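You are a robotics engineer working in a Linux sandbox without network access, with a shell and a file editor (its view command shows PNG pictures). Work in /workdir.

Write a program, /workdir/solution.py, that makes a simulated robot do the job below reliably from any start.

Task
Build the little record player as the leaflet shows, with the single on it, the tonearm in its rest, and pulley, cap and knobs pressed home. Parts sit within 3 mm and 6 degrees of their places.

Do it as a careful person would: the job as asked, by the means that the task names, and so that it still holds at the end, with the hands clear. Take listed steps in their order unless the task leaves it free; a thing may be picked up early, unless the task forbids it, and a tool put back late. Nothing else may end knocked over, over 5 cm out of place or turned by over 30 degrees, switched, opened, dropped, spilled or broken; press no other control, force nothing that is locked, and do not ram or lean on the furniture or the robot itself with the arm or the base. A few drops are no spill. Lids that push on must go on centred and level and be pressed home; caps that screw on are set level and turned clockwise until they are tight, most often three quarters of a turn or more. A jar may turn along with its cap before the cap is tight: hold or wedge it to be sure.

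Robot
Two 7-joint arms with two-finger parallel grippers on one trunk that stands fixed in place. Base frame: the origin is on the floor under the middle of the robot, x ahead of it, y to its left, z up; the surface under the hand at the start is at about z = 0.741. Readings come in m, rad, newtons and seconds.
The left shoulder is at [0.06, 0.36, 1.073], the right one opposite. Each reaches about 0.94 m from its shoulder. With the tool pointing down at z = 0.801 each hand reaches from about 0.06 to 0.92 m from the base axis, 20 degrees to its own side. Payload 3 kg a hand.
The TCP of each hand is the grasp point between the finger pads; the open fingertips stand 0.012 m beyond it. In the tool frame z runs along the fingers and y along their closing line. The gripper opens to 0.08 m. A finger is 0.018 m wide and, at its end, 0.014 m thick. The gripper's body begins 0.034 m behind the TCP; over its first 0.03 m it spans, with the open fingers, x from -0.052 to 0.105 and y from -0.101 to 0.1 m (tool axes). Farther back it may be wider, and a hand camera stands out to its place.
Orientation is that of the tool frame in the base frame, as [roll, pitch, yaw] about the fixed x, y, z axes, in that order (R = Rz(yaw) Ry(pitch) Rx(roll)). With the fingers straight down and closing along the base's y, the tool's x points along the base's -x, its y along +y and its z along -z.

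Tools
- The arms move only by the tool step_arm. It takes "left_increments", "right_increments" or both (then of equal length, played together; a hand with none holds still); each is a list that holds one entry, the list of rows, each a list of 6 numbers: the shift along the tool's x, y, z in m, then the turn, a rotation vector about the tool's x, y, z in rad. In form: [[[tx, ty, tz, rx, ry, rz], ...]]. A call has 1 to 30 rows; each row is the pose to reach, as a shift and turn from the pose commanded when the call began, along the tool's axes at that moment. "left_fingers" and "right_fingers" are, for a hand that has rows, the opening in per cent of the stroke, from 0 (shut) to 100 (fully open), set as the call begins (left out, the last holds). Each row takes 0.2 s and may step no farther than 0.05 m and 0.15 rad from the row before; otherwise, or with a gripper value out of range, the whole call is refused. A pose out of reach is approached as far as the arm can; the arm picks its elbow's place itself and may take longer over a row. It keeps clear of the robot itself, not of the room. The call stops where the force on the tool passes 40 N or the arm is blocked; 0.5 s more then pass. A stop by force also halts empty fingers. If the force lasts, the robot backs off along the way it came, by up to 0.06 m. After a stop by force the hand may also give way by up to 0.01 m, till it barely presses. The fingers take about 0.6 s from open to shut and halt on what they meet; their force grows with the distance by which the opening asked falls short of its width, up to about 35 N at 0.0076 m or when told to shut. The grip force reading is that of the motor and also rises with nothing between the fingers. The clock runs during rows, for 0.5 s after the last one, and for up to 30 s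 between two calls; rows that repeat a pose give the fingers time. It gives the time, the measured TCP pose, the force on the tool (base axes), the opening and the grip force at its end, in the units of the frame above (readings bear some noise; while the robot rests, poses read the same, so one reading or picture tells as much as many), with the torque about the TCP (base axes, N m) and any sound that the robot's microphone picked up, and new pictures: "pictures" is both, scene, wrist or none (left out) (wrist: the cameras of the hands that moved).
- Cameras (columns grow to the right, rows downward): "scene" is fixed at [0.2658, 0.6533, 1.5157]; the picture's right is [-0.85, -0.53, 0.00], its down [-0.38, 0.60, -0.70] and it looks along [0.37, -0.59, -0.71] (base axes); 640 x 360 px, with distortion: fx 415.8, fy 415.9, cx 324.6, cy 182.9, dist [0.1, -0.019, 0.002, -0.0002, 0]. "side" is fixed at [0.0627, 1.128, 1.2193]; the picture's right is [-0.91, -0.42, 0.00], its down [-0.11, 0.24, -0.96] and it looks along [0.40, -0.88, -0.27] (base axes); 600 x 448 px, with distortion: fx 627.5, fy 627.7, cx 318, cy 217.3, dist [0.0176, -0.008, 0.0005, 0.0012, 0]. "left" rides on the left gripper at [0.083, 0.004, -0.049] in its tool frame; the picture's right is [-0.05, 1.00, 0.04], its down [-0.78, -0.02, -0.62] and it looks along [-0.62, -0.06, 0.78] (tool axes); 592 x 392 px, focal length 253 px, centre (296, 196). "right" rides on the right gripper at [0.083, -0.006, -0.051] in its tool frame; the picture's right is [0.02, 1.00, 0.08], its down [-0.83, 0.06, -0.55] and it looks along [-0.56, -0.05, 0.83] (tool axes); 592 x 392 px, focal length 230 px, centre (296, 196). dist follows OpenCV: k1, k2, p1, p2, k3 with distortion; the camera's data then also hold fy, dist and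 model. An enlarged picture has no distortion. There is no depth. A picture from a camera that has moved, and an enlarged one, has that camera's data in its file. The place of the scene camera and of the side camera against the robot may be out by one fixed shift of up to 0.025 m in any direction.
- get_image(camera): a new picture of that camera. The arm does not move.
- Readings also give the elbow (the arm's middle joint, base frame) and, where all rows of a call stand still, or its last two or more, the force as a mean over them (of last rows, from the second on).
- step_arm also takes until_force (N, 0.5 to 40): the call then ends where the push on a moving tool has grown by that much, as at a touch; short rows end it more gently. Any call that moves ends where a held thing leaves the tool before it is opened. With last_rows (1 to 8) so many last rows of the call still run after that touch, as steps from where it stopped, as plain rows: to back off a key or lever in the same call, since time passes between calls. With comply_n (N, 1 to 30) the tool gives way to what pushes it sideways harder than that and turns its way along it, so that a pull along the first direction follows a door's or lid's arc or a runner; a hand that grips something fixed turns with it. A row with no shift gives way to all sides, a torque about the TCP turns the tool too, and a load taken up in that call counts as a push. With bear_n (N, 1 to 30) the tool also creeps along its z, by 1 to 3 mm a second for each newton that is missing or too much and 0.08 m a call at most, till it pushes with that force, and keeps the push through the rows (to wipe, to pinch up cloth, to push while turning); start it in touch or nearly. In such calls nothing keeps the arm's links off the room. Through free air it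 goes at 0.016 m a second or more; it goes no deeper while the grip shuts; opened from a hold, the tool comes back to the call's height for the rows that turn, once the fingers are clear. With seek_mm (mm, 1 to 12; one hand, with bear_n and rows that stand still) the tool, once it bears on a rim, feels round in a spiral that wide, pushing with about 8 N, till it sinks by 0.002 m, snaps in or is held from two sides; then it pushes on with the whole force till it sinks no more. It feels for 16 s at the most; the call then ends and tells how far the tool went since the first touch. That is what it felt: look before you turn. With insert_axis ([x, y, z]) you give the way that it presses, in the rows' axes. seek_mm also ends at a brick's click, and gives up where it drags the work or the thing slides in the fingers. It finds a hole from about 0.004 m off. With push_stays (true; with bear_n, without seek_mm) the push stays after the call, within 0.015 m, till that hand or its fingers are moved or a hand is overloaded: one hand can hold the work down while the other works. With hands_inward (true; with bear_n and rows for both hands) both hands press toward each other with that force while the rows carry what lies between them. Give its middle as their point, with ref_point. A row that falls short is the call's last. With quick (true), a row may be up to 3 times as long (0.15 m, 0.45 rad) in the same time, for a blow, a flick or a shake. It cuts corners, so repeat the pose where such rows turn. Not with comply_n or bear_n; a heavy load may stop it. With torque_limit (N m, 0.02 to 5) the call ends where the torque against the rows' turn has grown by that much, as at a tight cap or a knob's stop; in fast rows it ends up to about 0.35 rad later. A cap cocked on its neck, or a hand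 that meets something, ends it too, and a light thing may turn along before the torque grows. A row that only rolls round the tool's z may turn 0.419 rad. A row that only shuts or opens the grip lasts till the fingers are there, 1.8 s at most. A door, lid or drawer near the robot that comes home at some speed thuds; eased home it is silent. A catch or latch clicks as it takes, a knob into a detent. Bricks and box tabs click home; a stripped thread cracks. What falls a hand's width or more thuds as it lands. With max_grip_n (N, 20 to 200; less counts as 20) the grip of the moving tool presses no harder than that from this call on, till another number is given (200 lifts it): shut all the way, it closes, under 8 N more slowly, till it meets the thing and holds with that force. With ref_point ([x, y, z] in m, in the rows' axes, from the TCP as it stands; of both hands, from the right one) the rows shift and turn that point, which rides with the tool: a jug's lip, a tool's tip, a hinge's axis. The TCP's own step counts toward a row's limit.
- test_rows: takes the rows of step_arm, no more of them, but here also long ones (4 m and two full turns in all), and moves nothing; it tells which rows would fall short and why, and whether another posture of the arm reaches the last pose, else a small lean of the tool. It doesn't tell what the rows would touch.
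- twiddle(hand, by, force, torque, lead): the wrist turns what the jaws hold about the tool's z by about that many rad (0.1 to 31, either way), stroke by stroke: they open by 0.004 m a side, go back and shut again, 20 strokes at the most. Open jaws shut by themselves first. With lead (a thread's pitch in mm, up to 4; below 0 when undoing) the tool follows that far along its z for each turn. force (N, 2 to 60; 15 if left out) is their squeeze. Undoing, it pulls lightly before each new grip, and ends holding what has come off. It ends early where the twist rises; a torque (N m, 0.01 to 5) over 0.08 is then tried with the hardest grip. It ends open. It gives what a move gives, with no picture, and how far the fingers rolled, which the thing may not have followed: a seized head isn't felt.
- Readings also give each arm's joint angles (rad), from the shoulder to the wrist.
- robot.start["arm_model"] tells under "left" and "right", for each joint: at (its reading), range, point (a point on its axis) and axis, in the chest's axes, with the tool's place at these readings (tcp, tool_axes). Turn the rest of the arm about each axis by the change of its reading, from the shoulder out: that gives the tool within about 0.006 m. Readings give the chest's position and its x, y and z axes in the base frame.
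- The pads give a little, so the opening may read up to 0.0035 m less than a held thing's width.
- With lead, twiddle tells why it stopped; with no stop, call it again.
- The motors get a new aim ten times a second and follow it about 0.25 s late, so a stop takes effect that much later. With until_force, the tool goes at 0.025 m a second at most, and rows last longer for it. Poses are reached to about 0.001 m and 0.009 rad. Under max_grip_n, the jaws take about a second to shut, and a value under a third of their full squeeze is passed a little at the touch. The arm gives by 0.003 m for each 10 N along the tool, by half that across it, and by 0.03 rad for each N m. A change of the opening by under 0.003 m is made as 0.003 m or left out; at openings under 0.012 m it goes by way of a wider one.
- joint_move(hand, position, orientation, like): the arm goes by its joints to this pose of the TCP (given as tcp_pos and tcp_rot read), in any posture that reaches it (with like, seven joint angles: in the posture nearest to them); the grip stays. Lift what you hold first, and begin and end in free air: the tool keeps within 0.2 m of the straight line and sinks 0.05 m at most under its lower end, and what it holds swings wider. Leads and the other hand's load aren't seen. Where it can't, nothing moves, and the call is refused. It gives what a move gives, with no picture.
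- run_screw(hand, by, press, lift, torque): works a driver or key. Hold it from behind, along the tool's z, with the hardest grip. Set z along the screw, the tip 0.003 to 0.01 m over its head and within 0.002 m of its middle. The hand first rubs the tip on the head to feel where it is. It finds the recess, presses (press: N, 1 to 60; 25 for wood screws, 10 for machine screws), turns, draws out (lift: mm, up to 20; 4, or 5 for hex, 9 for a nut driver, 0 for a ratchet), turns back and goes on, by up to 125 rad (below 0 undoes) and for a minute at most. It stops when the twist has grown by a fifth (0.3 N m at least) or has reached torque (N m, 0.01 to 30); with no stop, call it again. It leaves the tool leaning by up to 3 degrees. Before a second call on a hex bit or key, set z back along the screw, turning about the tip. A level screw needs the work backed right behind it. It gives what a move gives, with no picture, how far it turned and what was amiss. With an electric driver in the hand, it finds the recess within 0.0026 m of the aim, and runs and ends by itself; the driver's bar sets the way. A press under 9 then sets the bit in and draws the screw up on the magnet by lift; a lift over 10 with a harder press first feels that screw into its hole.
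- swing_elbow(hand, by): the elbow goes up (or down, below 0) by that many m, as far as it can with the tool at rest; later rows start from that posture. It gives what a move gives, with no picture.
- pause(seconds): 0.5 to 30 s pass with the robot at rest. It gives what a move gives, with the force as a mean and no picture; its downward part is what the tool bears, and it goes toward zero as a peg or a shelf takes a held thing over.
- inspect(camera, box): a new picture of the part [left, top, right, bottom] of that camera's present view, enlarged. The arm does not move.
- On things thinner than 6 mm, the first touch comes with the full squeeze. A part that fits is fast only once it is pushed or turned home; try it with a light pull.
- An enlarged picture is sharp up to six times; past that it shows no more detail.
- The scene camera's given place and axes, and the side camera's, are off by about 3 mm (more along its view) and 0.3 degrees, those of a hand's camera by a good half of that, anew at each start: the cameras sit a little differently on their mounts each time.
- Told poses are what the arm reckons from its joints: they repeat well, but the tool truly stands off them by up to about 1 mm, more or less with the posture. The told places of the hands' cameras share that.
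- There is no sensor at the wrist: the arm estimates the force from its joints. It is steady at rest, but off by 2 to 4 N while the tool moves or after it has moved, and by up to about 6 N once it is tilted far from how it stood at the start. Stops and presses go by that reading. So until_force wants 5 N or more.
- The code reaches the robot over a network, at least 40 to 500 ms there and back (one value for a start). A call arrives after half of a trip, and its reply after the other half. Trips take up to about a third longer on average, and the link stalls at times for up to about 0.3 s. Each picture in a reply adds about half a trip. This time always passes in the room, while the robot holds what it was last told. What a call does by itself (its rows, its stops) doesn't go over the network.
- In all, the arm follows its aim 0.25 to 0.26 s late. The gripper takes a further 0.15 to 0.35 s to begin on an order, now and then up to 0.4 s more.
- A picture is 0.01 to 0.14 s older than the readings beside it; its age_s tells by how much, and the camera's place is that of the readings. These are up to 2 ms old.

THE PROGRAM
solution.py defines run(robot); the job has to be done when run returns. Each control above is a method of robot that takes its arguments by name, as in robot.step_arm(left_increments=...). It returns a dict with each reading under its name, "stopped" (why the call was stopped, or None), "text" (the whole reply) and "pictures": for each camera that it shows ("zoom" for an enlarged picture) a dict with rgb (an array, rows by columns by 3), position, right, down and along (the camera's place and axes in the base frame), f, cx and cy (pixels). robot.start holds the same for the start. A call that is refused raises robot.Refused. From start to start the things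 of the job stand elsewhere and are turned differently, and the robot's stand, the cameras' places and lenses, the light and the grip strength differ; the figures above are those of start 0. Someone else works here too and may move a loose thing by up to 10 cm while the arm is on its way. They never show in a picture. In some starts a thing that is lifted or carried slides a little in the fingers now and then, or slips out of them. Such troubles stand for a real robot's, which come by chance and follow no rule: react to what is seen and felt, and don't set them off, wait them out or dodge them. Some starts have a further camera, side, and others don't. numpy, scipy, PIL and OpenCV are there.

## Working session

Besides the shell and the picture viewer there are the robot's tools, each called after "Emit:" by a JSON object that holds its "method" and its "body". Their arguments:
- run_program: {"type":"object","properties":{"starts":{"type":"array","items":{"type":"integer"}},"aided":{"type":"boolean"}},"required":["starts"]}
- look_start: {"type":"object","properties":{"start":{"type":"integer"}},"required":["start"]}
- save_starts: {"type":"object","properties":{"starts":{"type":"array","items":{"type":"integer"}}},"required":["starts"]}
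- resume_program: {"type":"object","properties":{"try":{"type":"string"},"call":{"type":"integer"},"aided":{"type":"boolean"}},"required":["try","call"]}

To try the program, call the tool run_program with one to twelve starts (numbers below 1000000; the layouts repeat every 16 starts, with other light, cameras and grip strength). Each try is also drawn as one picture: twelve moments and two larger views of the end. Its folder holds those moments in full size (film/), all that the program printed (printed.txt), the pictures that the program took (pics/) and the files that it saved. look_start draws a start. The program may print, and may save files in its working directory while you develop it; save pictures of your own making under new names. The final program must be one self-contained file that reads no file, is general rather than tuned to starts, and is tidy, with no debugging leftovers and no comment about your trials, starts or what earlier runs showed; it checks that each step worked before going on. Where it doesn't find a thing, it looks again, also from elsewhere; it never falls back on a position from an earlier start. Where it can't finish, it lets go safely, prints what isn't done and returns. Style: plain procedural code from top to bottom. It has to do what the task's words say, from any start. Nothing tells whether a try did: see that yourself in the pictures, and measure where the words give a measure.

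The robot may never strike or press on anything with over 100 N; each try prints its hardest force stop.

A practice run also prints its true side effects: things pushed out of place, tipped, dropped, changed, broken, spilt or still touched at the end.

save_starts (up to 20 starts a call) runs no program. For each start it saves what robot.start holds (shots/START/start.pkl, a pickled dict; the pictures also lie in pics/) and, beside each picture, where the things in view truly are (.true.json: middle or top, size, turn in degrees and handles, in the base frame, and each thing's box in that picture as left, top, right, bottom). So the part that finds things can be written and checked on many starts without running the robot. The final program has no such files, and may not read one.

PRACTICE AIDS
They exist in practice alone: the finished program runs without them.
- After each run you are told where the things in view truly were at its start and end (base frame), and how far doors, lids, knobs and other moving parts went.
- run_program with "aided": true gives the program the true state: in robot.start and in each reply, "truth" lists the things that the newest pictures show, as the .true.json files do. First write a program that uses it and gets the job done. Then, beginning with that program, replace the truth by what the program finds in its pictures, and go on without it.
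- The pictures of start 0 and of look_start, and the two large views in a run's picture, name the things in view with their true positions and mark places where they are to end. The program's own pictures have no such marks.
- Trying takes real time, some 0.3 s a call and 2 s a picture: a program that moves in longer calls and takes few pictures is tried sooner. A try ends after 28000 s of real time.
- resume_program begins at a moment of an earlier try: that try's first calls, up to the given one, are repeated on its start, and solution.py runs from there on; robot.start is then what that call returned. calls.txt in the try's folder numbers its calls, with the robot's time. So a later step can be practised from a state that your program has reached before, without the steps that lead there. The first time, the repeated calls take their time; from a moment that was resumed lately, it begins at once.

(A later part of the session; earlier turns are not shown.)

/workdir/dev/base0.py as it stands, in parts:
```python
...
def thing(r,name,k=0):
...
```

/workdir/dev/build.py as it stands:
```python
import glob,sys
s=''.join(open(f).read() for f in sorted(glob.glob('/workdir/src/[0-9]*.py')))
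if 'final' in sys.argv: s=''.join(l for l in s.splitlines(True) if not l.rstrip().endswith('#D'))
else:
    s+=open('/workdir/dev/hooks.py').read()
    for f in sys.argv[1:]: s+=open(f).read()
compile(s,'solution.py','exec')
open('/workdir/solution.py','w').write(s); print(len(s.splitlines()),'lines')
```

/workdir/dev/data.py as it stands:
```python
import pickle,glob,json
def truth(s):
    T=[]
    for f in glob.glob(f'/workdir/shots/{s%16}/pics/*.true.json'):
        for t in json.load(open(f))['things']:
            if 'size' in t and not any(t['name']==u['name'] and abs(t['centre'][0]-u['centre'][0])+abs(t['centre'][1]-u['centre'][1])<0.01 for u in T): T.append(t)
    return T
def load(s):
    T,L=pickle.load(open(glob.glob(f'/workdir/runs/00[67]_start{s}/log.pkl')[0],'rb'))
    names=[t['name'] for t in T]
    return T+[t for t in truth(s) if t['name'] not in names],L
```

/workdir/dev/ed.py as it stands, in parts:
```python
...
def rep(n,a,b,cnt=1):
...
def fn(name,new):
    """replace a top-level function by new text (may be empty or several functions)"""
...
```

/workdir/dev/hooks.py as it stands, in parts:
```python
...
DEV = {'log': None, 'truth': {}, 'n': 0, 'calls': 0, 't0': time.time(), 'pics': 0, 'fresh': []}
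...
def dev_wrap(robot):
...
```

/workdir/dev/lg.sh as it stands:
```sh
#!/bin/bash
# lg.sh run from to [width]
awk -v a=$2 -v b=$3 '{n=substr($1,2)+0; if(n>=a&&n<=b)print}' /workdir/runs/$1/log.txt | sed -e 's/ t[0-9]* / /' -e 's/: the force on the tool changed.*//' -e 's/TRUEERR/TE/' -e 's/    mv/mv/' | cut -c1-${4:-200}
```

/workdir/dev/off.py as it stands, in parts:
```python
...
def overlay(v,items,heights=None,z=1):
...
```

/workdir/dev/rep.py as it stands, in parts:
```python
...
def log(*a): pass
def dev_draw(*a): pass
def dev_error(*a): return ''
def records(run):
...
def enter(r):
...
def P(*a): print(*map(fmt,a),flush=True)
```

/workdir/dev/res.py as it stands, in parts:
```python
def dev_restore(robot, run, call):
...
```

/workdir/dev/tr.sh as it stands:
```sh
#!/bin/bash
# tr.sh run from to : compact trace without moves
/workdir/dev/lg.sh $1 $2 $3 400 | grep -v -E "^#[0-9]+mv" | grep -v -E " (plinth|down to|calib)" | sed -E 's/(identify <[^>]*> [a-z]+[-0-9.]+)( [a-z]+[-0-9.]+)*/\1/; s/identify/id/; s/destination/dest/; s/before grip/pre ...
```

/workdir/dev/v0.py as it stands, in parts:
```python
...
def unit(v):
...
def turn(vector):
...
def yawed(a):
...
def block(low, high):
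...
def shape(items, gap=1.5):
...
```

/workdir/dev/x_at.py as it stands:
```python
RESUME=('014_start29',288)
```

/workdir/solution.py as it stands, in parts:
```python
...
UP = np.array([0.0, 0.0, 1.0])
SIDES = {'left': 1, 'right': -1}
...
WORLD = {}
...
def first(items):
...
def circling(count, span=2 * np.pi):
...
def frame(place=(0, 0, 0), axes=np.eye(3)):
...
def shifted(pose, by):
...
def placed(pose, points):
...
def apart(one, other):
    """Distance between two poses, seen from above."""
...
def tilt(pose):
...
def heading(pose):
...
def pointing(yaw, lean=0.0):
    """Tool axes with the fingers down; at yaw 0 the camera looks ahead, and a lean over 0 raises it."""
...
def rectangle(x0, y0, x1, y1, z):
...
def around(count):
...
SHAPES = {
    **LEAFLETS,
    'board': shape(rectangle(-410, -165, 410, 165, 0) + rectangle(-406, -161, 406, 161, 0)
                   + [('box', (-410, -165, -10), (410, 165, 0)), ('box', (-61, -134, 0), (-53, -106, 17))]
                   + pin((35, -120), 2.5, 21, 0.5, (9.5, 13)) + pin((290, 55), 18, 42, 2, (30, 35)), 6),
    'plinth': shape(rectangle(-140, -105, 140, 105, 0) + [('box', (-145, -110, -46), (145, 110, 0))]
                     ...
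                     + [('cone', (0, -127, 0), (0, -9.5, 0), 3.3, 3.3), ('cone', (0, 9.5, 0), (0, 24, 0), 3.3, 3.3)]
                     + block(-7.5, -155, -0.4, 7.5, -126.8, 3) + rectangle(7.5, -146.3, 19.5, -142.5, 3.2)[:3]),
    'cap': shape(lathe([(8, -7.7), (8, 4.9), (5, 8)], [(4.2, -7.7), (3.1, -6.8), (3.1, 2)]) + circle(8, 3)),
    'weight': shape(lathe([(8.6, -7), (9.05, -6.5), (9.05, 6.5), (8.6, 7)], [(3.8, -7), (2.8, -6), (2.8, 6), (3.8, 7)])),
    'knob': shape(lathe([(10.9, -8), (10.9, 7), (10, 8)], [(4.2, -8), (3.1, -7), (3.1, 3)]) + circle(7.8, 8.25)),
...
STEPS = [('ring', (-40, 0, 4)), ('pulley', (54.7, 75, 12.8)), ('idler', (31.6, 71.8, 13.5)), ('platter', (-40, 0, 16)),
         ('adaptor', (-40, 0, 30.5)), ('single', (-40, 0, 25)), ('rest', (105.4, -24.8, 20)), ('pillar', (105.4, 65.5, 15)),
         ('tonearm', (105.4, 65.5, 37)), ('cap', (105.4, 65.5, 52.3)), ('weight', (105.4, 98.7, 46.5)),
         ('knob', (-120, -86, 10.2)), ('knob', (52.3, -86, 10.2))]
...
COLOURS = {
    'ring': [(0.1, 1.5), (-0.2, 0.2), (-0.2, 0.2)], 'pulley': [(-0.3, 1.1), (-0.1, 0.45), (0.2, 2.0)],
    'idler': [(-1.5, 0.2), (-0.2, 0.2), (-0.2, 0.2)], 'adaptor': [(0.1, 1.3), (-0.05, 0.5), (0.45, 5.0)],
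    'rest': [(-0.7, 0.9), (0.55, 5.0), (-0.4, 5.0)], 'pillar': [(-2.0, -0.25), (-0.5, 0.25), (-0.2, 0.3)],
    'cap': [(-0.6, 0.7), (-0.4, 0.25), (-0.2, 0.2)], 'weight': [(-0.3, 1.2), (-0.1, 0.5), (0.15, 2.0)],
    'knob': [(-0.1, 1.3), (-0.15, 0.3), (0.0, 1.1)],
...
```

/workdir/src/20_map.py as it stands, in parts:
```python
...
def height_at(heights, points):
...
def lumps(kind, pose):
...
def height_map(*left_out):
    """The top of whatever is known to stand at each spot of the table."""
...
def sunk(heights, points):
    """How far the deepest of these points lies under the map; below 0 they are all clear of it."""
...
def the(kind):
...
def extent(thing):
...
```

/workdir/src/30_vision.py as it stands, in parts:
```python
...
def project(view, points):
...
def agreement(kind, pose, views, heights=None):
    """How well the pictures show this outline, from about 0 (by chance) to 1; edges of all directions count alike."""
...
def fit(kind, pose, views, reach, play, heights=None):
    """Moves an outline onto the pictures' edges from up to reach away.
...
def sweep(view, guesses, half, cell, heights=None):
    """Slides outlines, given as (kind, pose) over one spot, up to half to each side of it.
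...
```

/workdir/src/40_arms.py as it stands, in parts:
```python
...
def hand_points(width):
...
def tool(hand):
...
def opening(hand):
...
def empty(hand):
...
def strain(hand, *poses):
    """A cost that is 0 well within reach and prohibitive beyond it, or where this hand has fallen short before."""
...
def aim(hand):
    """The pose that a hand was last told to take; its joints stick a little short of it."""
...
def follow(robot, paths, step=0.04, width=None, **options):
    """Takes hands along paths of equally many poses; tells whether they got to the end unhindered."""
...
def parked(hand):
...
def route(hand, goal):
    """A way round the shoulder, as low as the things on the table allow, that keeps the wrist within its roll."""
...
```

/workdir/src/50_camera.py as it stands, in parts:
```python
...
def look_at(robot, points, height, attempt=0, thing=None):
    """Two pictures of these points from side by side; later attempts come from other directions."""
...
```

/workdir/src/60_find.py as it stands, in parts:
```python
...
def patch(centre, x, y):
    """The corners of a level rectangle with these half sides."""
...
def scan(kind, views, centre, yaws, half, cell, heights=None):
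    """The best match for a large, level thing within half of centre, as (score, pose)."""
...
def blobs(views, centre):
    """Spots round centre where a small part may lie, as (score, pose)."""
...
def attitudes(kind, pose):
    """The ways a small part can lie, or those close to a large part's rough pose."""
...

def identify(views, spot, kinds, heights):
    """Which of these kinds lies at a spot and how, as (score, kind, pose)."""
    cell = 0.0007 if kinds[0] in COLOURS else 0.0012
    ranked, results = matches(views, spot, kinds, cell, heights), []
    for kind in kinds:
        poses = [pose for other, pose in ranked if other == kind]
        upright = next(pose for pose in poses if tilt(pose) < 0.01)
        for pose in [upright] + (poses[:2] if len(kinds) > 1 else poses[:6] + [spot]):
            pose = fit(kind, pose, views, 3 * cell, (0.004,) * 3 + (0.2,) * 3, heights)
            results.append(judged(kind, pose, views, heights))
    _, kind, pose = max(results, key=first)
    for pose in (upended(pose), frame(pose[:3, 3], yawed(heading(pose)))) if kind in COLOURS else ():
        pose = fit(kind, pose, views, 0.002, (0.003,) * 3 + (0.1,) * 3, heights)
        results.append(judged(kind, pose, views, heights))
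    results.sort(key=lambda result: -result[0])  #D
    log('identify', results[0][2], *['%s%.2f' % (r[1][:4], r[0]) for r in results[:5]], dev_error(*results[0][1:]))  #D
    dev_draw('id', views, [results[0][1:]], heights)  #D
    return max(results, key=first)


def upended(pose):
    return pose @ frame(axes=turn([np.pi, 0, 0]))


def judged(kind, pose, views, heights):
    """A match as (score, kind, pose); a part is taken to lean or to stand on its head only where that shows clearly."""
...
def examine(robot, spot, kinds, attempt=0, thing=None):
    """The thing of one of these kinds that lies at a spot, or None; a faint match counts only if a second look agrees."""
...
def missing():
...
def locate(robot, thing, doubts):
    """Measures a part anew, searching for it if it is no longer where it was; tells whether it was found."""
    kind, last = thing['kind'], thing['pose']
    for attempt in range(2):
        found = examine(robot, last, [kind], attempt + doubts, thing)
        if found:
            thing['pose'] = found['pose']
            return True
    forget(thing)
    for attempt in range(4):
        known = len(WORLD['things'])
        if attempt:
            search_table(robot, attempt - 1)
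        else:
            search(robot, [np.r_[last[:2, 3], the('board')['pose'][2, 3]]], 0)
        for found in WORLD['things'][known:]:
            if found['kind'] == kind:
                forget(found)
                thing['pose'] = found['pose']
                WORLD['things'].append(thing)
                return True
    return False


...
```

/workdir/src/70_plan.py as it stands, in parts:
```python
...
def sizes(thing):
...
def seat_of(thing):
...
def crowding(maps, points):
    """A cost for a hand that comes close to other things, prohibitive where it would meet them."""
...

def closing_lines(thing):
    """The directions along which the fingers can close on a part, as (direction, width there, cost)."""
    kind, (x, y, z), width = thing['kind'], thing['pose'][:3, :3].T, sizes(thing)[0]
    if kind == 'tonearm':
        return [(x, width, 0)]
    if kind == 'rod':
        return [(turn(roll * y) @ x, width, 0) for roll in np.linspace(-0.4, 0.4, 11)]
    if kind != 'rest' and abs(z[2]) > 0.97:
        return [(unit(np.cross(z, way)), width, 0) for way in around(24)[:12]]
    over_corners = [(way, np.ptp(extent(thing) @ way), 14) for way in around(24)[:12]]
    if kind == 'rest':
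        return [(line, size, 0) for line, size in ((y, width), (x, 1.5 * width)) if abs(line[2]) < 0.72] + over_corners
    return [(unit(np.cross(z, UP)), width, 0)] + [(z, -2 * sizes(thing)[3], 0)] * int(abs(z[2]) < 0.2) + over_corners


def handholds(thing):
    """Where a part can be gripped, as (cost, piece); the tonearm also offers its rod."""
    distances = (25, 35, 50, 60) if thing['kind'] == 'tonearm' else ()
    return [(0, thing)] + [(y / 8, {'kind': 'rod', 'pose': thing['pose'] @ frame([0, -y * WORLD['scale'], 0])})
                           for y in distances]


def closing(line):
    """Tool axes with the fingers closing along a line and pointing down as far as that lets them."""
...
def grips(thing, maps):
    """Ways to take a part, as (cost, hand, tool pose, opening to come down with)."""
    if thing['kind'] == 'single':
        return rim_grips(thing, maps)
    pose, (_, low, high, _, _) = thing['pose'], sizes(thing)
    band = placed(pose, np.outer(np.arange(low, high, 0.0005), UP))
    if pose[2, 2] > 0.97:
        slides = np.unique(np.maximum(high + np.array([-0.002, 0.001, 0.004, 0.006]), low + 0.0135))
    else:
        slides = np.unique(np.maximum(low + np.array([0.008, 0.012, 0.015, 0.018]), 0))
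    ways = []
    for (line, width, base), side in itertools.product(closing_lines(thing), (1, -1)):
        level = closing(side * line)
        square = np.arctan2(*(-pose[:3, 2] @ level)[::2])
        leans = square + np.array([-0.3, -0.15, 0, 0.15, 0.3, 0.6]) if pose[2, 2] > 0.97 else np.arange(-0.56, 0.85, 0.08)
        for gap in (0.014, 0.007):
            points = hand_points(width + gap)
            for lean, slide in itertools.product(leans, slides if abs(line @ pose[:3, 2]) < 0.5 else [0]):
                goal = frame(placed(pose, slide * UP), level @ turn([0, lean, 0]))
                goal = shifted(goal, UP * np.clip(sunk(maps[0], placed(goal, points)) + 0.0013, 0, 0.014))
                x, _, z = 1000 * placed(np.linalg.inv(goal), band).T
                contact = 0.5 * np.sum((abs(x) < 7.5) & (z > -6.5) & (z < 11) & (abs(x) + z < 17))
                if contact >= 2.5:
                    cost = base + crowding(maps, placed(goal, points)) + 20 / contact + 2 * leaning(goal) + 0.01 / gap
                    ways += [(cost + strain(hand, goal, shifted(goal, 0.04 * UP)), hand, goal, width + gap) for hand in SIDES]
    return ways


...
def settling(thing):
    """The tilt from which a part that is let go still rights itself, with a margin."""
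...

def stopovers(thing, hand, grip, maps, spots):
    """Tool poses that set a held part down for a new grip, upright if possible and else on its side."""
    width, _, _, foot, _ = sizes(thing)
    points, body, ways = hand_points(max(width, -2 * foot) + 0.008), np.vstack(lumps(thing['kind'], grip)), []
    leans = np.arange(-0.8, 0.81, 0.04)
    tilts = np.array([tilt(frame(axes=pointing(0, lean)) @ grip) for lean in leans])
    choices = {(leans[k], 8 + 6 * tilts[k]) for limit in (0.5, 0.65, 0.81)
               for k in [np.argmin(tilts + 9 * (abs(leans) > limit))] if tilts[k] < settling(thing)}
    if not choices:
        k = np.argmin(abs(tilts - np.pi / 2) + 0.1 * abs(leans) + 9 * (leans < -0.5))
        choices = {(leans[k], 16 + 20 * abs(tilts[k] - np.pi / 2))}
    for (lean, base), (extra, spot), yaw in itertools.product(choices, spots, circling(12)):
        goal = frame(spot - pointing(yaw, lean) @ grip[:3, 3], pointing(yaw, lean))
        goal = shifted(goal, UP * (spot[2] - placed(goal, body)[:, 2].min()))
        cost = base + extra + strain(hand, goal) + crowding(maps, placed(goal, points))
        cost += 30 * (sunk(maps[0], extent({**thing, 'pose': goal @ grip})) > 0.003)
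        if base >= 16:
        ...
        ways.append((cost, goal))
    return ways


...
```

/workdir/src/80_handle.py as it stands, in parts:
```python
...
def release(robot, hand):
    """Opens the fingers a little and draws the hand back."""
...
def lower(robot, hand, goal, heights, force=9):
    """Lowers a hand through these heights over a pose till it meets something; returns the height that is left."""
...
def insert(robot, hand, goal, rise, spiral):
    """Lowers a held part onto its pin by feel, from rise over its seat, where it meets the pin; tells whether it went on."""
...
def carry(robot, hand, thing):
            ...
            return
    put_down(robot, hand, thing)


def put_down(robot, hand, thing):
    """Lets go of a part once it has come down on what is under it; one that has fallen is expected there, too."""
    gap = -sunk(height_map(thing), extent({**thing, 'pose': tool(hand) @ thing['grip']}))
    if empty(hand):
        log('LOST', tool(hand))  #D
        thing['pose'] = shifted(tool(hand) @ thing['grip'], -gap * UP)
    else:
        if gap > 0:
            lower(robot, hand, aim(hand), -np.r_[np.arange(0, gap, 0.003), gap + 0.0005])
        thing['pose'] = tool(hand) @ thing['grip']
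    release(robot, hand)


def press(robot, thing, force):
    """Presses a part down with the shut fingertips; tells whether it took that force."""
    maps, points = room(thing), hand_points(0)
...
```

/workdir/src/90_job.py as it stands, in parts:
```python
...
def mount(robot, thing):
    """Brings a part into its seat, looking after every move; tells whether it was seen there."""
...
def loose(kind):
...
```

```bash
cd /workdir && cat > /tmp/e2.py <<'EOF'
import sys; sys.path.insert(0,'/workdir/dev')
from ed import *
fn('matches', '''
def matches(views, guesses, cell, heights):
    """Outlines, given as (kind, pose) over one spot, shifted to where each fits best, with the likeliest first."""
    maps = [sweep(view, guesses, 30 * cell, cell, heights) for view in views]
    maps = [scores / np.maximum(shares, 0.6) for scores, shares in maps]
    rays = [(guesses[0][1] - view['pose'])[:3, 3] for view in views]
    best, shifts = np.full(len(guesses), -np.inf), np.zeros((len(guesses), 3))
    for rise in np.arange(-0.018, 0.025, 0.002):
        scores = sum(np.roll(one, np.rint(rise * ray[:2] / ray[2] / cell).astype(int), (1, 2))
                     for one, ray in zip(maps, rays)).reshape(len(guesses), -1)
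        better = scores.max(1) > best
        shifts[better, :2] = (np.c_[np.unravel_index(scores[better].argmax(1), (61, 61))] - 30) * cell
        shifts[better, 2], best[better] = rise, scores[better].max(1)
    return [(guesses[k][0], shifted(guesses[k][1], shifts[k])) for k in np.argsort(-best)]


def tumbled(views, spot, kind, heights):
    """The likeliest poses of a large part that may have fallen: first its axis is sought, then its turn about that."""
    middle = frame([0, -0.06 * (kind == 'tonearm'), 0])
    if kind == 'tonearm':
        axes = [frame(axes=yawed(a) @ turn([tip, 0, 0])) for a in np.linspace(-0.2, 0.2, 15) for tip in np.linspace(-0.5, 0.5, 13)]
        turns = [frame(axes=yawed(a) @ turn([0, roll, 0])) for a in circling(2) for roll in circling(24)]
    else:
        tips = np.vstack([0.11 * k * around(1 + 5 * k) for k in range(6)])
        axes = [frame(rise * UP, turn(tip)) for rise in (0, -0.026, -0.013, 0.013, 0.026) for tip in tips]
        turns = [frame(axes=yawed(a)) for a in circling(30, 2 * np.pi / 3)]
    poses = [frame(placed(spot, middle[:3, 3]), yawed(heading(spot))) @ np.linalg.inv(middle)]
    for changes in (axes, turns):
        guesses = [(kind, poses[0] @ middle @ change @ np.linalg.inv(middle)) for change in changes]
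        poses = [fit(kind, pose, views, 0.005, (0.006,) * 3 + (0.1,) * 3, heights)
                 for _, pose in matches(views, guesses, 0.002, heights)[:5]]
        poses.sort(key=lambda pose: -agreement(kind, pose, views, heights))
    return poses[:2]
''')
fn('identify', '''
def identify(views, spot, kinds, heights):
    """Which of these kinds lies at a spot and how, as (score, kind, pose)."""
    cell = 0.0007 if kinds[0] in COLOURS else 0.0012
    guesses = [(kind, frame(spot[:3, 3], axes)) for kind in kinds for axes in attitudes(kind, spot)]
    ranked, results = matches(views, guesses, cell, heights), []
    for kind in kinds:
        poses = [pose for other, pose in ranked if other == kind]
        upright = next(pose for pose in poses if tilt(pose) < 0.01)
        for pose in [upright] + (poses[:2] if len(kinds) > 1 else poses[:6] + [spot]):
            pose = fit(kind, pose, views, 3 * cell, (0.004,) * 3 + (0.2,) * 3, heights)
            results.append(judged(kind, pose, views, heights))
    score, kind, pose = max(results, key=first)
    if kind in COLOURS:
        others = [upended(pose), frame(pose[:3, 3], yawed(heading(pose)))]
    else:
        others = tumbled(views, spot, kind, heights) if score < 0.6 else []
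    for pose in others:
        pose = fit(kind, pose, views, 0.002, (0.003,) * 3 + (0.1,) * 3, heights)
        results.append(judged(kind, pose, views, heights))
    results.sort(key=lambda result: -result[0])  #D
    log('identify', results[0][2], *['%s%.2f' % (r[1][:4], r[0]) for r in results[:5]], dev_error(*results[0][1:]))  #D
    dev_draw('id', views, [results[0][1:]], heights)  #D
    return max(results, key=first)
''')
fn('claimed', '''
def claimed(pose, reach):
    """Whether a spot is within reach of a pin, a stand or a small part that is known already."""
    solids = [lump[:, :2] for thing in WORLD['things'] for lump in lumps(thing['kind'], thing['pose']) if len(lump) > 4]
    return any(np.ptp(solid, axis=0).max() < 0.045 and np.linalg.norm(solid.mean(0) - pose[:2, 3]) < reach for solid in solids)
''')
fn('search', '''
def search_large(robot, surveys, attempt):
    """Looks closely at whatever may be a missing large part, first at the height where it usually lies."""
    for kind, levels, yaws in (('platter', (8, 34, 60, 84), circling(20, 2 * np.pi / 3)), ('single', (30, 4, 52, 74), [0]),
                               ('tonearm', (19, 48, 76), circling(144))):
        for group, least in ((levels[:1], 0.3), (levels, 0.2)):
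            if kind not in missing():
                break
            heights = height_map(the('board'))
            leads = [scan(kind, views, centre + level * WORLD['scale'] * UP, yaws, 0.22, 0.0025, heights)
                     for views, centre in surveys for level in group]
            log('leads', kind, np.round([lead[0] for lead in leads], 2))  #D
            for score, spot in sorted(leads, key=first, reverse=True)[:len(group)]:
                found = score > least and kind in missing() and examine(robot, spot, [kind], attempt)
                if found:
                    WORLD['things'].append(found)


def search_small(robot, surveys, attempt):
    """Looks closely at whatever may be a missing small part, till a number of spots have shown none."""
    leads = [(score - 0.4 * sum(apart(spot, other) < 0.014 for other in WORLD['blanks']), spot)
             for survey in surveys for score, spot in blobs(*survey)]
    tried, patience = [], 5 + 2 * attempt
    for score, spot in sorted(leads, key=first, reverse=True):
        if not patience or not set(missing()) & set(COLOURS):
            break
        if claimed(spot, 0.014 - 0.003 * attempt) or any(apart(spot, other) < 0.014 for other in tried):
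            continue
        log('blob', score, spot)  #D
        tried.append(spot)
        found = examine(robot, spot, list(COLOURS), attempt)
        if found and found['kind'] in missing() and not claimed(found['pose'], 0.009):
            WORLD['things'].append(found)
        else:
            WORLD['blanks'].append(spot)
            patience -= 1


def search(robot, centres, attempt):
    """Looks over the table round these spots for the parts that are missing."""
    log('SEARCH', len(centres), attempt, missing())  #D
    surveys = [(look_at(robot, patch(centre, 0.14, 0.21), 0.34, attempt), centre) for centre in centres]
    for views, centre in surveys: dev_draw('survey', views, [('ring', frame(centre))], None)  #D
    search_large(robot, surveys, attempt)
    search_small(robot, surveys, attempt)
''')
rep('60', """    for attempt in range(2):
        found = examine(robot, last, [kind], attempt + doubts, thing)
""", """    for attempt in range(3 if apart(last, seat_of(thing)) < 0.04 else 2):
        found = examine(robot, last if attempt < 2 else seat_of(thing), [kind], attempt + doubts, thing)
""")
EOF
python /tmp/e2.py && python dev/build.py && cat dev/off.py && cat > dev/t_wide.py <<'EOF'
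from rep import *
import off,re,time
for n in ('log','dev_draw','dev_error'): setattr(off,n,globals()[n])
for run,call,spot in (('020_start33',291,(618,177,845,77)),('020_start33',295,(618,177,845,77)),('020_start34',439,(755,-215,795,0)),('020_start34',510,(773,-180,800,0)),('020_start34',514,(773,-180,800,0)),('020_start38',322,(609,3,840,40)),('020_start38',327,(609,3,840,40)),('020_start39',563,(596,-2,796,-133)),('020_start39',568,(596,-2,796,-133))):
    r=[r for r in records(run) if r['call']==call and r['tag']=='id'][0]; views=enter(r); kind,pose=r['items'][0]
    th=[t for t in WORLD['things'] if t['kind']==kind]; heights=height_map(*th,the('board')); t=time.time()
    sc,k,p=identify(views,frame(np.array(spot[:3])/1000,yawed(np.radians(spot[3]))),[kind],heights)
    P(run,call,kind,sc,p,time.time()-t)
EOF
cd dev && python t_wide.py
```

```text
1706 lines
"""offline helpers: load src pieces, make views from logged data"""
import glob,sys,pickle,time
import numpy as np
for f in sorted(glob.glob('/workdir/src/[0-9]*.py')): exec(compile(open(f).read(),f,'exec'))
from data import load
from mont import mont
NAMES={'record player plinth':'plinth','idler wheel':'idler','white bearing ring':'ring','spoked platter':'platter','yellow single adaptor':'adaptor','vinyl single':'single','arm pillar':'pillar','red arm rest':'rest','tonearm':'tonearm','brass counterweight':'weight','motor pulley':'pulley','steel pivot cap':'cap','cream knob':'knob','record player leaflet':'leaflet','record player project board':'board'}
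def mk(l):
    tag,hand,(t,R),pic,width=l[:5]
    v=view_of(pic,frame(t,R),width,np.eye(4)); v['tag']=tag; v['hand']=hand
    return v
def setup(T):
    sc=T[0]['size'][0]/290*0.5+[t for t in T if 'board' in t['name']][0]['size'][0]/820*0.5
    out=[]
    for t in T:
        k=NAMES.get(t['name'])
        if k in(None,'leaflet'): continue
        c=np.array(t['centre']); R=yawed(np.radians(t['yaw']))
        if k=='plinth': c[2]=t['foot_top_z'][0]+46*sc
        if k=='board': c[2]=t['foot_top_z'][0]+10*sc; WORLD['table']=t['foot_top_z'][0]
        if k=='tonearm': c=c+R@np.array([-6,56.5,-3])*sc
        out.append({'kind':k,'pose':frame(c,R),'t':t})
    WORLD['scale']=sc; WORLD['things']=[]
    return out
def overlay(v,items,heights=None,z=1):
    im=cv2.resize(v['rgb'][...,::-1].copy(),None,fx=z,fy=z,interpolation=cv2.INTER_CUBIC)
    cs,_=cv2.findContours(255-v['open'],cv2.RETR_LIST,cv2.CHAIN_APPROX_SIMPLE); cv2.drawContours(im,[c*z for c in cs],-1,(255,128,0),1)
    for k,p in items:
        _,sp,n,_=drawn(v,k,p,heights)
        if len(sp)<2: continue
        g=(sample(v['edges'],sp)*np.c_[n[:,0]**2-n[:,1]**2,2*n[:,0]*n[:,1]]).sum(1)
        for a,b in zip(sp,g): cv2.circle(im,tuple((((a+.5)*z-.5)*16).astype(int)),13,(0,255,0) if b>0.4 else (0,0,255),-1,cv2.LINE_AA,4)
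    return im
020_start33 291 platter 0.9034 <617.9 177.3 813.9 y77.2 t0.4> 6.044
020_start33 295 platter 0.8692 <617.7 177.0 813.8 y-162.7 t0.5> 6.422
020_start34 439 single 0.8027 <766.1 -204.9 774.7 y2.5 t18.0> 0.6408
020_start34 510 single 0.8546 <788.4 -208.8 768.3 y24.5 t20.1> 5.669
020_start34 514 single 0.8573 <788.2 -209.2 767.6 y78.3 t19.9> 4.67
020_start38 322 platter 0.898 <608.6 3.6 809.1 y159.5 t0.4> 5.997
020_start38 327 platter 0.9219 <609.0 3.3 809.3 y39.6 t0.4> 6.375
020_start39 563 tonearm 0.211 <635.6 5.0 836.3 y-119.7 t96.6> 4.821
020_start39 568 tonearm 0.1831 <631.6 19.1 792.7 y-130.1 t9.9> 5.324
```

```bash
cd /workdir && ls runs/020_start39/o56[38]* && python dev/mont.py view/m.jpg 2 0.8 1 runs/020_start39/o56[38]*
```

```text
runs/020_start39/o563_114_id_tonearm0.jpg
runs/020_start39/o563_114_id_tonearm1.jpg
runs/020_start39/o568_115_id_tonearm0.jpg
runs/020_start39/o568_115_id_tonearm1.jpg
```

View /workdir/view/m.jpg

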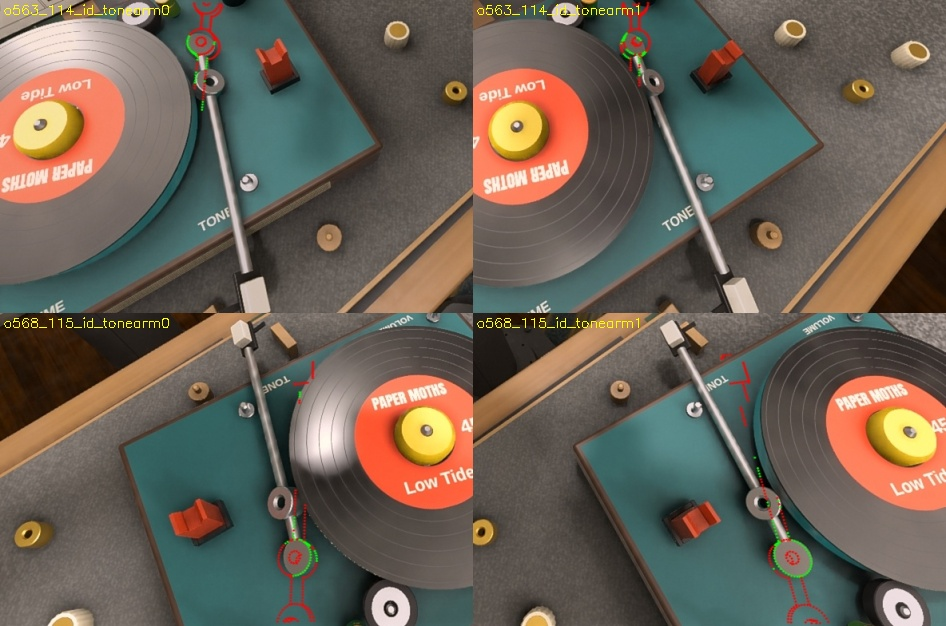

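```bash
cd /workdir && cat > /tmp/e3.py <<'EOF'
import sys; sys.path.insert(0,'/workdir/dev')
from ed import *
rep('60', """        axes = [frame(axes=yawed(a) @ turn([tip, 0, 0])) for a in np.linspace(-0.2, 0.2, 15) for tip in np.linspace(-0.5, 0.5, 13)]
""", """        axes = [frame(axes=yawed(a) @ turn([tip, 0, 0])) for a in np.linspace(-0.8, 0.8, 53) for tip in np.linspace(-0.5, 0.5, 13)]
""")
EOF
python /tmp/e3.py; cd dev; sed -i "s/^for run,call,spot in (.*('020_start39',563/for run,call,spot in (('020_start39',563/" t_wide.py; python t_wide.py; cd ..; for r in runs/018_*; do echo -n "$r "; awk '/ == /{if($4!=k){printf "%s:%s ", $4, p}; k=$4; p=$1} END{print ""}' $r/log.txt; done
```

```text
020_start39 563 tonearm 0.2586 <479.8 82.4 786.3 y69.3 t106.5> 11.62
020_start39 568 tonearm 0.2079 <649.9 20.2 815.6 y-108.2 t88.9> 13.03
runs/018_start17 ring: pulley:#155 idler:#210 platter:#233 adaptor:#256 single:#279 rest:#320 pillar:#344 tonearm:#370 cap:#394 weight:#427 knob:#450 
runs/018_start18 ring: pulley:#158 idler:#230 platter:#254 adaptor:#279 single:#302 rest:#338 pillar:#362 tonearm:#386 cap:#410 weight:#444 knob:#469 
runs/018_start19 ring: pulley:#158 idler:#210 platter:#236 adaptor:#260 single:#283 rest:#318 pillar:#342 tonearm:#384 cap:#408 weight:#441 knob:#467 
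runs/018_start20 ring: pulley:#155 idler:#207 platter:#231 adaptor:#255 single:#278 rest:#314 pillar:#338 tonearm:#362 cap:#386 weight:#419 knob:#443 
runs/018_start21 ring: pulley:#149 idler:#221 platter:#248 adaptor:#273 single:#296 rest:#331 pillar:#354 tonearm:#378 cap:#402 weight:#437 knob:#460 
runs/018_start22 ring: pulley:#163 idler:#216 platter:#243 adaptor:#267 single:#290 rest:#325 pillar:#348 tonearm:#372 cap:#396 weight:#432 knob:#473 
runs/018_start24 ring: pulley:#168 idler:#255 platter:#282 adaptor:#307 single:#330 rest:#366 pillar:#391 tonearm:#417 cap:#441 weight:#478 knob:#501 
runs/018_start28 ring: pulley:#154 idler:#208 platter:#233 adaptor:#260 single:#283 rest:#319 pillar:#342 tonearm:#371 cap:#395 weight:#431 knob:#457 
runs/018_start31 ring: pulley:#151 idler:#245 platter:#270 adaptor:#294 single:#317 rest:#353 pillar:#377 tonearm:#401 cap:#457 weight:#492 knob:#520 
runs/018_start45 ring: pulley:#159 idler:#217 platter:#243 adaptor:#267 single:#290 rest:#361 pillar:#384 tonearm:#408 cap:#460 weight:#495 knob:#524 
```

```bash
cd /workdir && cat > /tmp/e3.py <<'EOF'
import sys; sys.path.insert(0,'/workdir/dev')
from ed import *
rep('60', "matches(views, guesses, 0.002, heights)[:5]", "matches(views, guesses, 0.002, None)[:5]")
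rep('60', "np.linspace(-0.8, 0.8, 53)", "np.linspace(-0.6, 0.6, 41)")
EOF
python /tmp/e3.py; cd dev; python t_wide.py
```

```text
020_start39 563 tonearm 0.4221 <602.4 32.2 794.0 y-112.7 t152.2> 9.711
020_start39 568 tonearm 0.5164 <602.7 31.9 793.9 y-113.3 t151.8> 10.33
```

```bash
cd /workdir/dev && cat > /tmp/t1.py <<'EOF'
import sys; sys.path.insert(0,'/workdir/dev')
from rep import *
import off
for n in ('log','dev_draw','dev_error'): setattr(off,n,globals()[n])
V=[]
for call in (563,568):
    r=[r for r in records('020_start39') if r['call']==call and r['tag']=='id'][0]; V+=enter(r)
p=tumbled(V[2:],frame(np.array([596,-2,796])/1000,yawed(np.radians(-133))),'tonearm',None)[0]
p=fit('tonearm',p,V,0.002,(0.003,)*3+(0.1,)*3)
SHAPES['cart']=shape(block(-5,-153,-9,5,-135,-0.4))
ims=[]
for v in V:
    c=project(v,placed(p,WORLD['scale']*np.array([0,-142,-3.]))); im=overlay(v,[('tonearm',p),('cart',p)],None,4)
    im=cv2.copyMakeBorder(im,200,200,200,200,0); x,y=(c*4).astype(int)+200
    ims.append(im[y-170:y+170,x-150:x+150])
cv2.imwrite('/workdir/view/m.jpg',np.hstack(ims))
EOF
python /tmp/t1.py
```

```text
(no output)
```

View /workdir/view/m.jpg

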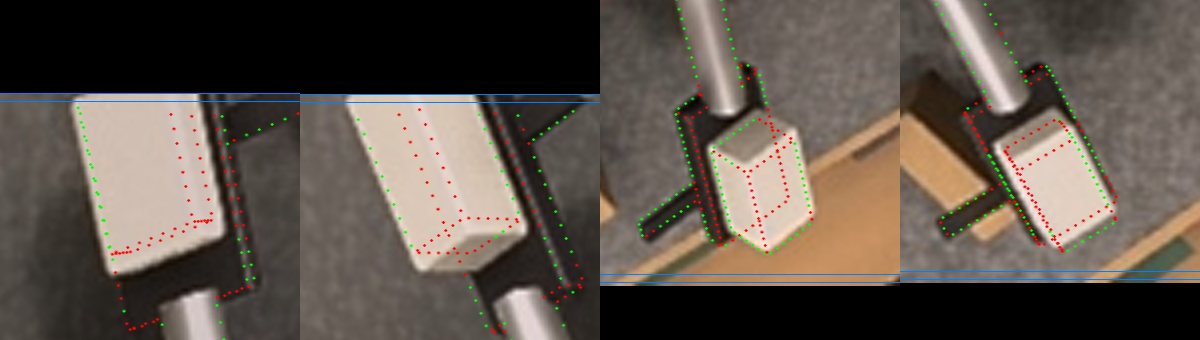

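```bash
cd /workdir && cat > /tmp/e4.py <<'EOF'
import sys; sys.path.insert(0,'/workdir/dev')
from ed import *
rep('10', """rectangle(7.5, -146.3, 19.5, -142.5, 3.2)[:3]),
""", """rectangle(7.5, -146.3, 19.5, -142.5, 3.2)[:3]
                     + [('box', (-5, -153, -9), (5, -133.5, -0.4))]),
""")
fn('closing_lines', '''
def upright(thing):
    """Whether a part can be taken from above, square to its own axis."""
    return thing['pose'][2, 2] > (0.97 if thing['kind'] in COLOURS else 0.8)


def closing_lines(thing):
    """The directions along which the fingers can close on a part, as (direction, width there, cost)."""
    kind, (x, y, z), width = thing['kind'], thing['pose'][:3, :3].T, sizes(thing)[0]
    if kind == 'tonearm':
        return [(x, width, 0)]
    if kind == 'rod':
        return [(turn(roll * y) @ x, width, 0) for roll in np.linspace(-0.4, 0.4, 11)]
    if kind == 'platter' or (kind != 'rest' and abs(z[2]) > 0.97):
        return [(unit(np.cross(z, way)), width, 0) for way in around(24)[:12]]
    over_corners = [(way, np.ptp(extent(thing) @ way), 14) for way in around(24)[:12]]
    if kind == 'rest':
        return [(line, size, 0) for line, size in ((y, width), (x, 1.5 * width)) if abs(line[2]) < 0.72] + over_corners
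    return [(unit(np.cross(z, UP)), width, 0)] + [(z, -2 * sizes(thing)[3], 0)] * int(abs(z[2]) < 0.2) + over_corners
''')
fn('handholds', '''
def handholds(thing):
    """Where a part can be gripped, as (cost, piece); the tonearm also offers its rod, however that has rolled."""
    if thing['kind'] != 'tonearm':
        return [(0, thing)]
    rod = frame(thing['pose'][:3, 3], closing(thing['pose'][:3, 1]) * [-1, 1, -1])
    return [(0, thing)] + [(y / 8, {'kind': 'rod', 'pose': rod @ frame([0, -y * WORLD['scale'], 0])}) for y in (25, 35, 50, 60)]
''')
rep('70', "    if pose[2, 2] > 0.97:\n", "    if upright(thing):\n")
rep('70', "0.3, 0.6]) if pose[2, 2] > 0.97 else", "0.3, 0.6]) if upright(thing) else")
rep('60', """        upright = next(pose for pose in poses if tilt(pose) < 0.01)
        for pose in [upright] +""", """        level = next(pose for pose in poses if tilt(pose) < 0.01)
        for pose in [level] +""")
fn('stopovers', '''
def stances(thing, grip):
    """Tool axes that bring a held part nearest to upright, or else onto its side, as (cost, axes, whether on its side)."""
    if thing['kind'] == 'tonearm':
        options = [pointing(0, lean) @ turn([roll, 0, 0]) for lean, roll in itertools.product(np.linspace(-0.7, 0.7, 21), repeat=2)]
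        axes = min(options, key=lambda axes: tilt(axes @ grip[:3]) + 2 * abs(axes[2] @ grip[:3, 1]))
        return [(8 + 6 * tilt(axes @ grip[:3]), axes, False)]
    leans = np.arange(-0.8, 0.81, 0.04)
    tilts = np.array([tilt(pointing(0, lean) @ grip[:3]) for lean in leans])
    choices = {np.argmin(tilts + 9 * (abs(leans) > limit)) for limit in (0.5, 0.65, 0.81)}
    standing = [(8 + 6 * tilts[k], pointing(0, leans[k]), False) for k in choices if tilts[k] < settling(thing)]
    k = np.argmin(abs(tilts - np.pi / 2) + 0.1 * abs(leans) + 9 * (leans < -0.5))
    return standing or [(16 + 20 * abs(tilts[k] - np.pi / 2), pointing(0, leans[k]), True)]


def stopovers(thing, hand, grip, maps, spots):
    """Tool poses that set a held part down for a new grip, as (cost, pose)."""
    width, _, _, foot, _ = sizes(thing)
    points, body, ways = hand_points(max(width, -2 * foot) + 0.008), np.vstack(lumps(thing['kind'], grip)), []
    if thing['kind'] == 'tonearm':
        body = np.vstack([body, points + 0.002 * UP])
    for (base, axes, lying), (extra, spot), yaw in itertools.product(stances(thing, grip), spots, circling(12)):
        goal = frame(spot, yawed(yaw) @ axes) @ frame(-grip[:3, 3])
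        goal = shifted(goal, UP * (spot[2] - placed(goal, body)[:, 2].min()))
        cost = base + extra + strain(hand, goal) + crowding(maps, placed(goal, points))
        cost += 30 * (np.abs(height_at(maps[0], extent({**thing, 'pose': goal @ grip})) - spot[2]).max() > 0.003)
        if lying:
            following = frame(spot + 0.016 * UP, pointing(np.arctan2(*(goal @ grip)[1::-1, 2]), 0.7))
            cost += crowding(maps, placed(following, points)) + min(strain(other, following) for other in SIDES)
        ways.append((cost, goal))
    return ways
''')
fn('put_down', '''
def put_down(robot, hand, thing):
    """Lets go of a part once it has come down on what is under it; one that has fallen is expected there, too."""
    heights = height_map(thing)
    gap = -sunk(heights, extent({**thing, 'pose': tool(hand) @ thing['grip']}))
    if empty(hand):
        log('LOST', tool(hand))  #D
        thing['pose'] = shifted(tool(hand) @ thing['grip'], -gap * UP)
    else:
        gap = min(gap, 0.0015 - sunk(heights, placed(tool(hand), hand_points(opening(hand) + 0.009))))
        if gap > 0:
            lower(robot, hand, aim(hand), -np.r_[np.arange(0, gap, 0.003), gap + 0.0005])
        thing['pose'] = tool(hand) @ thing['grip']
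    release(robot, hand)
''')
EOF
python /tmp/e4.py
cat > dev/x_dropn.py <<'EOF'

# stress test: from a resumed moment, parts are let fall on their way, several times each
_travel = travel
DROP = {'rng': np.random.default_rng(SEED), 'left': 0}
class Again(Exception): pass
def travel(robot, hand, goal, alone=True):
    th = WORLD['held']
    if th and DROP['left'] and hand == th['hand'] and apart(goal @ th['grip'], seat_of(th)) < 0.005:
        DROP['left'] -= 1
        for other in SIDES:
            if other != hand: _travel(robot, other, parked(other), False)
        way = route(hand, goal); k = DROP['rng'].integers(1, len(way) - 1)
        follow(robot, {hand: way[:k]})
        follow(robot, {hand: way[k:k + 3]}, width=opening(hand) + 0.008)
        follow(robot, {hand: [aim(hand)] * 2}, width=0)
        WORLD['now'] = robot.pause(seconds=2)
        log('DROPPED', th['kind'], tool(hand))
        put_down(robot, hand, th)
        raise Again
    return _travel(robot, hand, goal, alone)
def run(robot):
    robot = dev_wrap(robot); dev_restore(robot, *RESUME)
    for n, (kind, seat) in enumerate(STEPS):
        if n < FIRST:
            th = min((t for t in WORLD['things'] if t['kind'] == kind), key=lambda t: apart(t['pose'], seat_of({'seat': seat})))
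            th.update(seat=seat, mounted=True); continue
        if n - FIRST >= len(COUNTS): break
        th = max(loose(kind), key=lambda t: t['pose'][1, 3]); th.update(seat=seat, tried=[]); DROP['left'] = COUNTS[n - FIRST]
        while True:
            try: th['mounted'] = mount(robot, th); break
            except Again: pass
        print(kind, 'mounted' if th['mounted'] else 'FAILED', 'drops', COUNTS[n - FIRST] - DROP['left'], 'call', DEV['calls'])
        if not th['mounted']: break
    print('calls', DEV['calls'], 'real %.0f' % (time.time() - DEV['t0']))
EOF
echo "RESUME=('018_start17',370); FIRST=8; COUNTS=[6]; SEED=1" > dev/x_at.py; grep -n "== pillar" runs/018_start17/log.txt | cut -c1-80;  python dev/build.py dev/res.py dev/x_at.py dev/x_dropn.py
```

```text
374:#348 t736 == pillar aside 357 above -44.2 angle 0.27
400:#370 t782 == pillar aside 0.316 above 0.172 angle 0.297
1771 lines
```

Emit:
{"method": "resume_program", "body": {"try": "018_start17", "call": 370, "aided": true}}

```text
start 17: the program ran to its end; ended at 1261 s after 203 calls; force stops 0; side effects: none; picture: runs/023_start17/film.png
truly, at the start (base frame, m): record player plinth middle [0.621, 0.137, 0.803], turned -88.0 degrees; idler wheel middle [0.383, 0.359, 0.759], turned 90.0 degrees; white bearing ring middle [0.432, 0.46, 0.758], turned 5.0 degrees; spoked platter middle [0.547, 0.384, 0.761], turned -71.0 degrees; yellow single adaptor middle [0.46, 0.294, 0.76], turned 68.0 degrees; vinyl single middle [0.649, -0.159, 0.789], turned 104.0 degrees; arm pillar middle [0.462, -0.24, 0.768], turned -37.0 degrees; red arm rest middle [0.51, -0.207, 0.774], turned 22.0 degrees; tonearm middle [0.444, 0.13, 0.777], turned -174.0 degrees; brass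 counterweight middle [0.68, -0.26, 0.76], turned -10.0 degrees; motor pulley middle [0.383, 0.472, 0.76], turned 83.0 degrees; steel pivot cap middle [0.439, -0.145, 0.761], turned 81.0 degrees; cream knob middle [0.412, 0.055, 0.761], turned -104.0 degrees; cream knob middle [0.448, -0.096, 0.761], turned 106.0 degrees; record player project board middle [0.569, 0.121, 0.769], turned -84.0 degrees; record player leaflet middle [0.902, 0.318, 0.867], turned -85.0 degrees
truly, at the end (base frame, m): record player plinth middle [0.621, 0.137, 0.803], turned -88.0 degrees; idler wheel middle [0.692, 0.109, 0.812], turned 62.0 degrees; white bearing ring middle [0.619, 0.176, 0.802], turned 7.0 degrees; spoked platter middle [0.619, 0.177, 0.814], turned -73.0 degrees; yellow single adaptor middle [0.619, 0.177, 0.828], turned 72.0 degrees; vinyl single middle [0.619, 0.178, 0.823], turned 105.0 degrees; arm pillar middle [0.689, 0.037, 0.813], turned -34.0 degrees; red arm rest middle [0.6, 0.033, 0.818], turned 90.0 degrees; tonearm middle [0.634, 0.029, 0.837], turned -88.0 degrees; brass counterweight middle [0.68, -0.26, 0.76], turned -10.0 degrees; motor pulley middle [0.696, 0.086, 0.811], turned -108.0 degrees; steel pivot cap middle [0.439, -0.145, 0.761], turned 81.0 degrees; cream knob middle [0.413, 0.055, 0.761], turned -104.0 degrees; cream knob middle [0.448, -0.096, 0.761], turned 106.0 degrees; record player project board middle [0.569, 0.121, 0.769], turned -84.0 degrees
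tonearm mounted drops 6 call 203
calls 203 real 1652
```

```bash
cd /workdir && dev/tr.sh 023_start17 0 300 110 | grep -v -E " (pre|held|==|LOST)"
```

```text
#5 id <454 75.4 774 y-174 t0.3> tone0.71 TE [0.1 0.3 0.6] tilt 0
#5 grip tonearm 4.35 right <454 75.4 781 y96 t179> 0.0333
#13 dest 0.599 <688 37.1 840 y-178 t179> True
#18 DROPPED tonearm <603 61.8 870 y151 t179>
#25 id <561 67.9 806 y-136 t7.2> tone0.67 TE [-0.3 0 0.5] tilt 7
#25 grip tonearm 4.54 left <560 67.8 815 y-45 t172> 0.0263
#33 dest 1.79 <691 36.5 842 y2 t177> True
#38 DROPPED tonearm <675 39.8 881 y-4 t177>
#45 id <642 47.4 826 y-105 t8.2> tone0.64 TE [-0.1 0.5 0.4] tilt 8
#45 grip tonearm 3.33 left <641 47.4 833 y-14 t171> 0.0333
#52 dest 0.526 <689 37.0 841 y2 t178> True
#57 DROPPED tonearm <690 37.2 878 y2 t179>
#64 id <688 37.2 851 y-88 t9.8> tone0.68 TE [-0.4 0.3 0.8] tilt 10
#64 grip tonearm 3.32 left <687 37.3 857 y2 t170> 0.0333
#71 dest 0.434 <689 37.1 841 y2 t179> True
#76 DROPPED tonearm <688 37.0 878 y3 t179>
#83 id <668 26.2 831 y-96 t12.1> tone0.62 TE [0.3 0.6 0.3] tilt 13
#83 grip tonearm 4.43 left <668 24.8 838 y-7 t167> 0.0333
#90 dest 0.514 <690 36.9 841 y2 t178> True
#95 DROPPED tonearm <689 37.1 877 y2 t178>
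#102 id <667 27.1 832 y-95 t146> tone0.50 TE [0.7 11.8 2.1] tilt 37
#107 id <667 26.6 831 y-95 t146> tone0.56 TE [0.3 11.4 2] tilt 37
#107 grip tonearm 33.5 left <667 27.3 830 y-7 t146> 0.0333
#115 dest 28.6 <566 408 800 y3 t139> False
#117 dest 29.2 <566 408 800 y-3 t139> False
#119 dest 28.9 <567 407 800 y-3 t139> False
#128 id <404 409 770 y84 t71.7> tone0.27 TE [-54.6 9.4 7.4] tilt 1
#132 id <624 394 740 y-92 t73.7> tone0.34 TE [56 5.2 -8.9] tilt 1
#132 SEARCH 1 0 ['tonearm']
#136 leads tonearm [0.46]
#140 id <571 394 760 y-94 t1.8> tone0.62 TE [0.3 0.6 1.5] tilt 1
#140 grip tonearm 3.64 left <571 394 768 y-4 t178> 0.0333
#147 dest 1.41 <691 36.7 841 y2 t179> True
#152 DROPPED tonearm <616 328 843 y-3 t178>
#159 id <579 385 761 y-95 t179> tone0.71 TE [0.4 10.8 -4.9] tilt 1
#159 grip tonearm 31.2 left <579 385 769 y-5 t180> 0.0333
#166 dest 28.3 <568 412 798 y-0 t139> False
#168 dest 28.6 <571 405 798 y60 t139> False
#170 dest 28.6 <564 412 798 y30 t139> False
#172 dest 28.4 <571 404 798 y60 t139> False
#174 dest 28 <571 405 798 y60 t139> False
#183 id <566 405 761 y-33 t1.1> tone0.69 TE [-1.1 0.1 0.7] tilt 1
#183 grip tonearm 3.34 left <566 405 768 y57 t178> 0.0333
#190 dest 0.746 <691 37.0 841 y2 t178> True
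#192 dest 0.355 <689 36.8 842 y2 t179> True
#195 MET at 20.9 rise 22.6
#203 id <689 36.6 834 y-88 t2.4> tone0.67 TE [0.2 0.7 1.5] tilt 0
```

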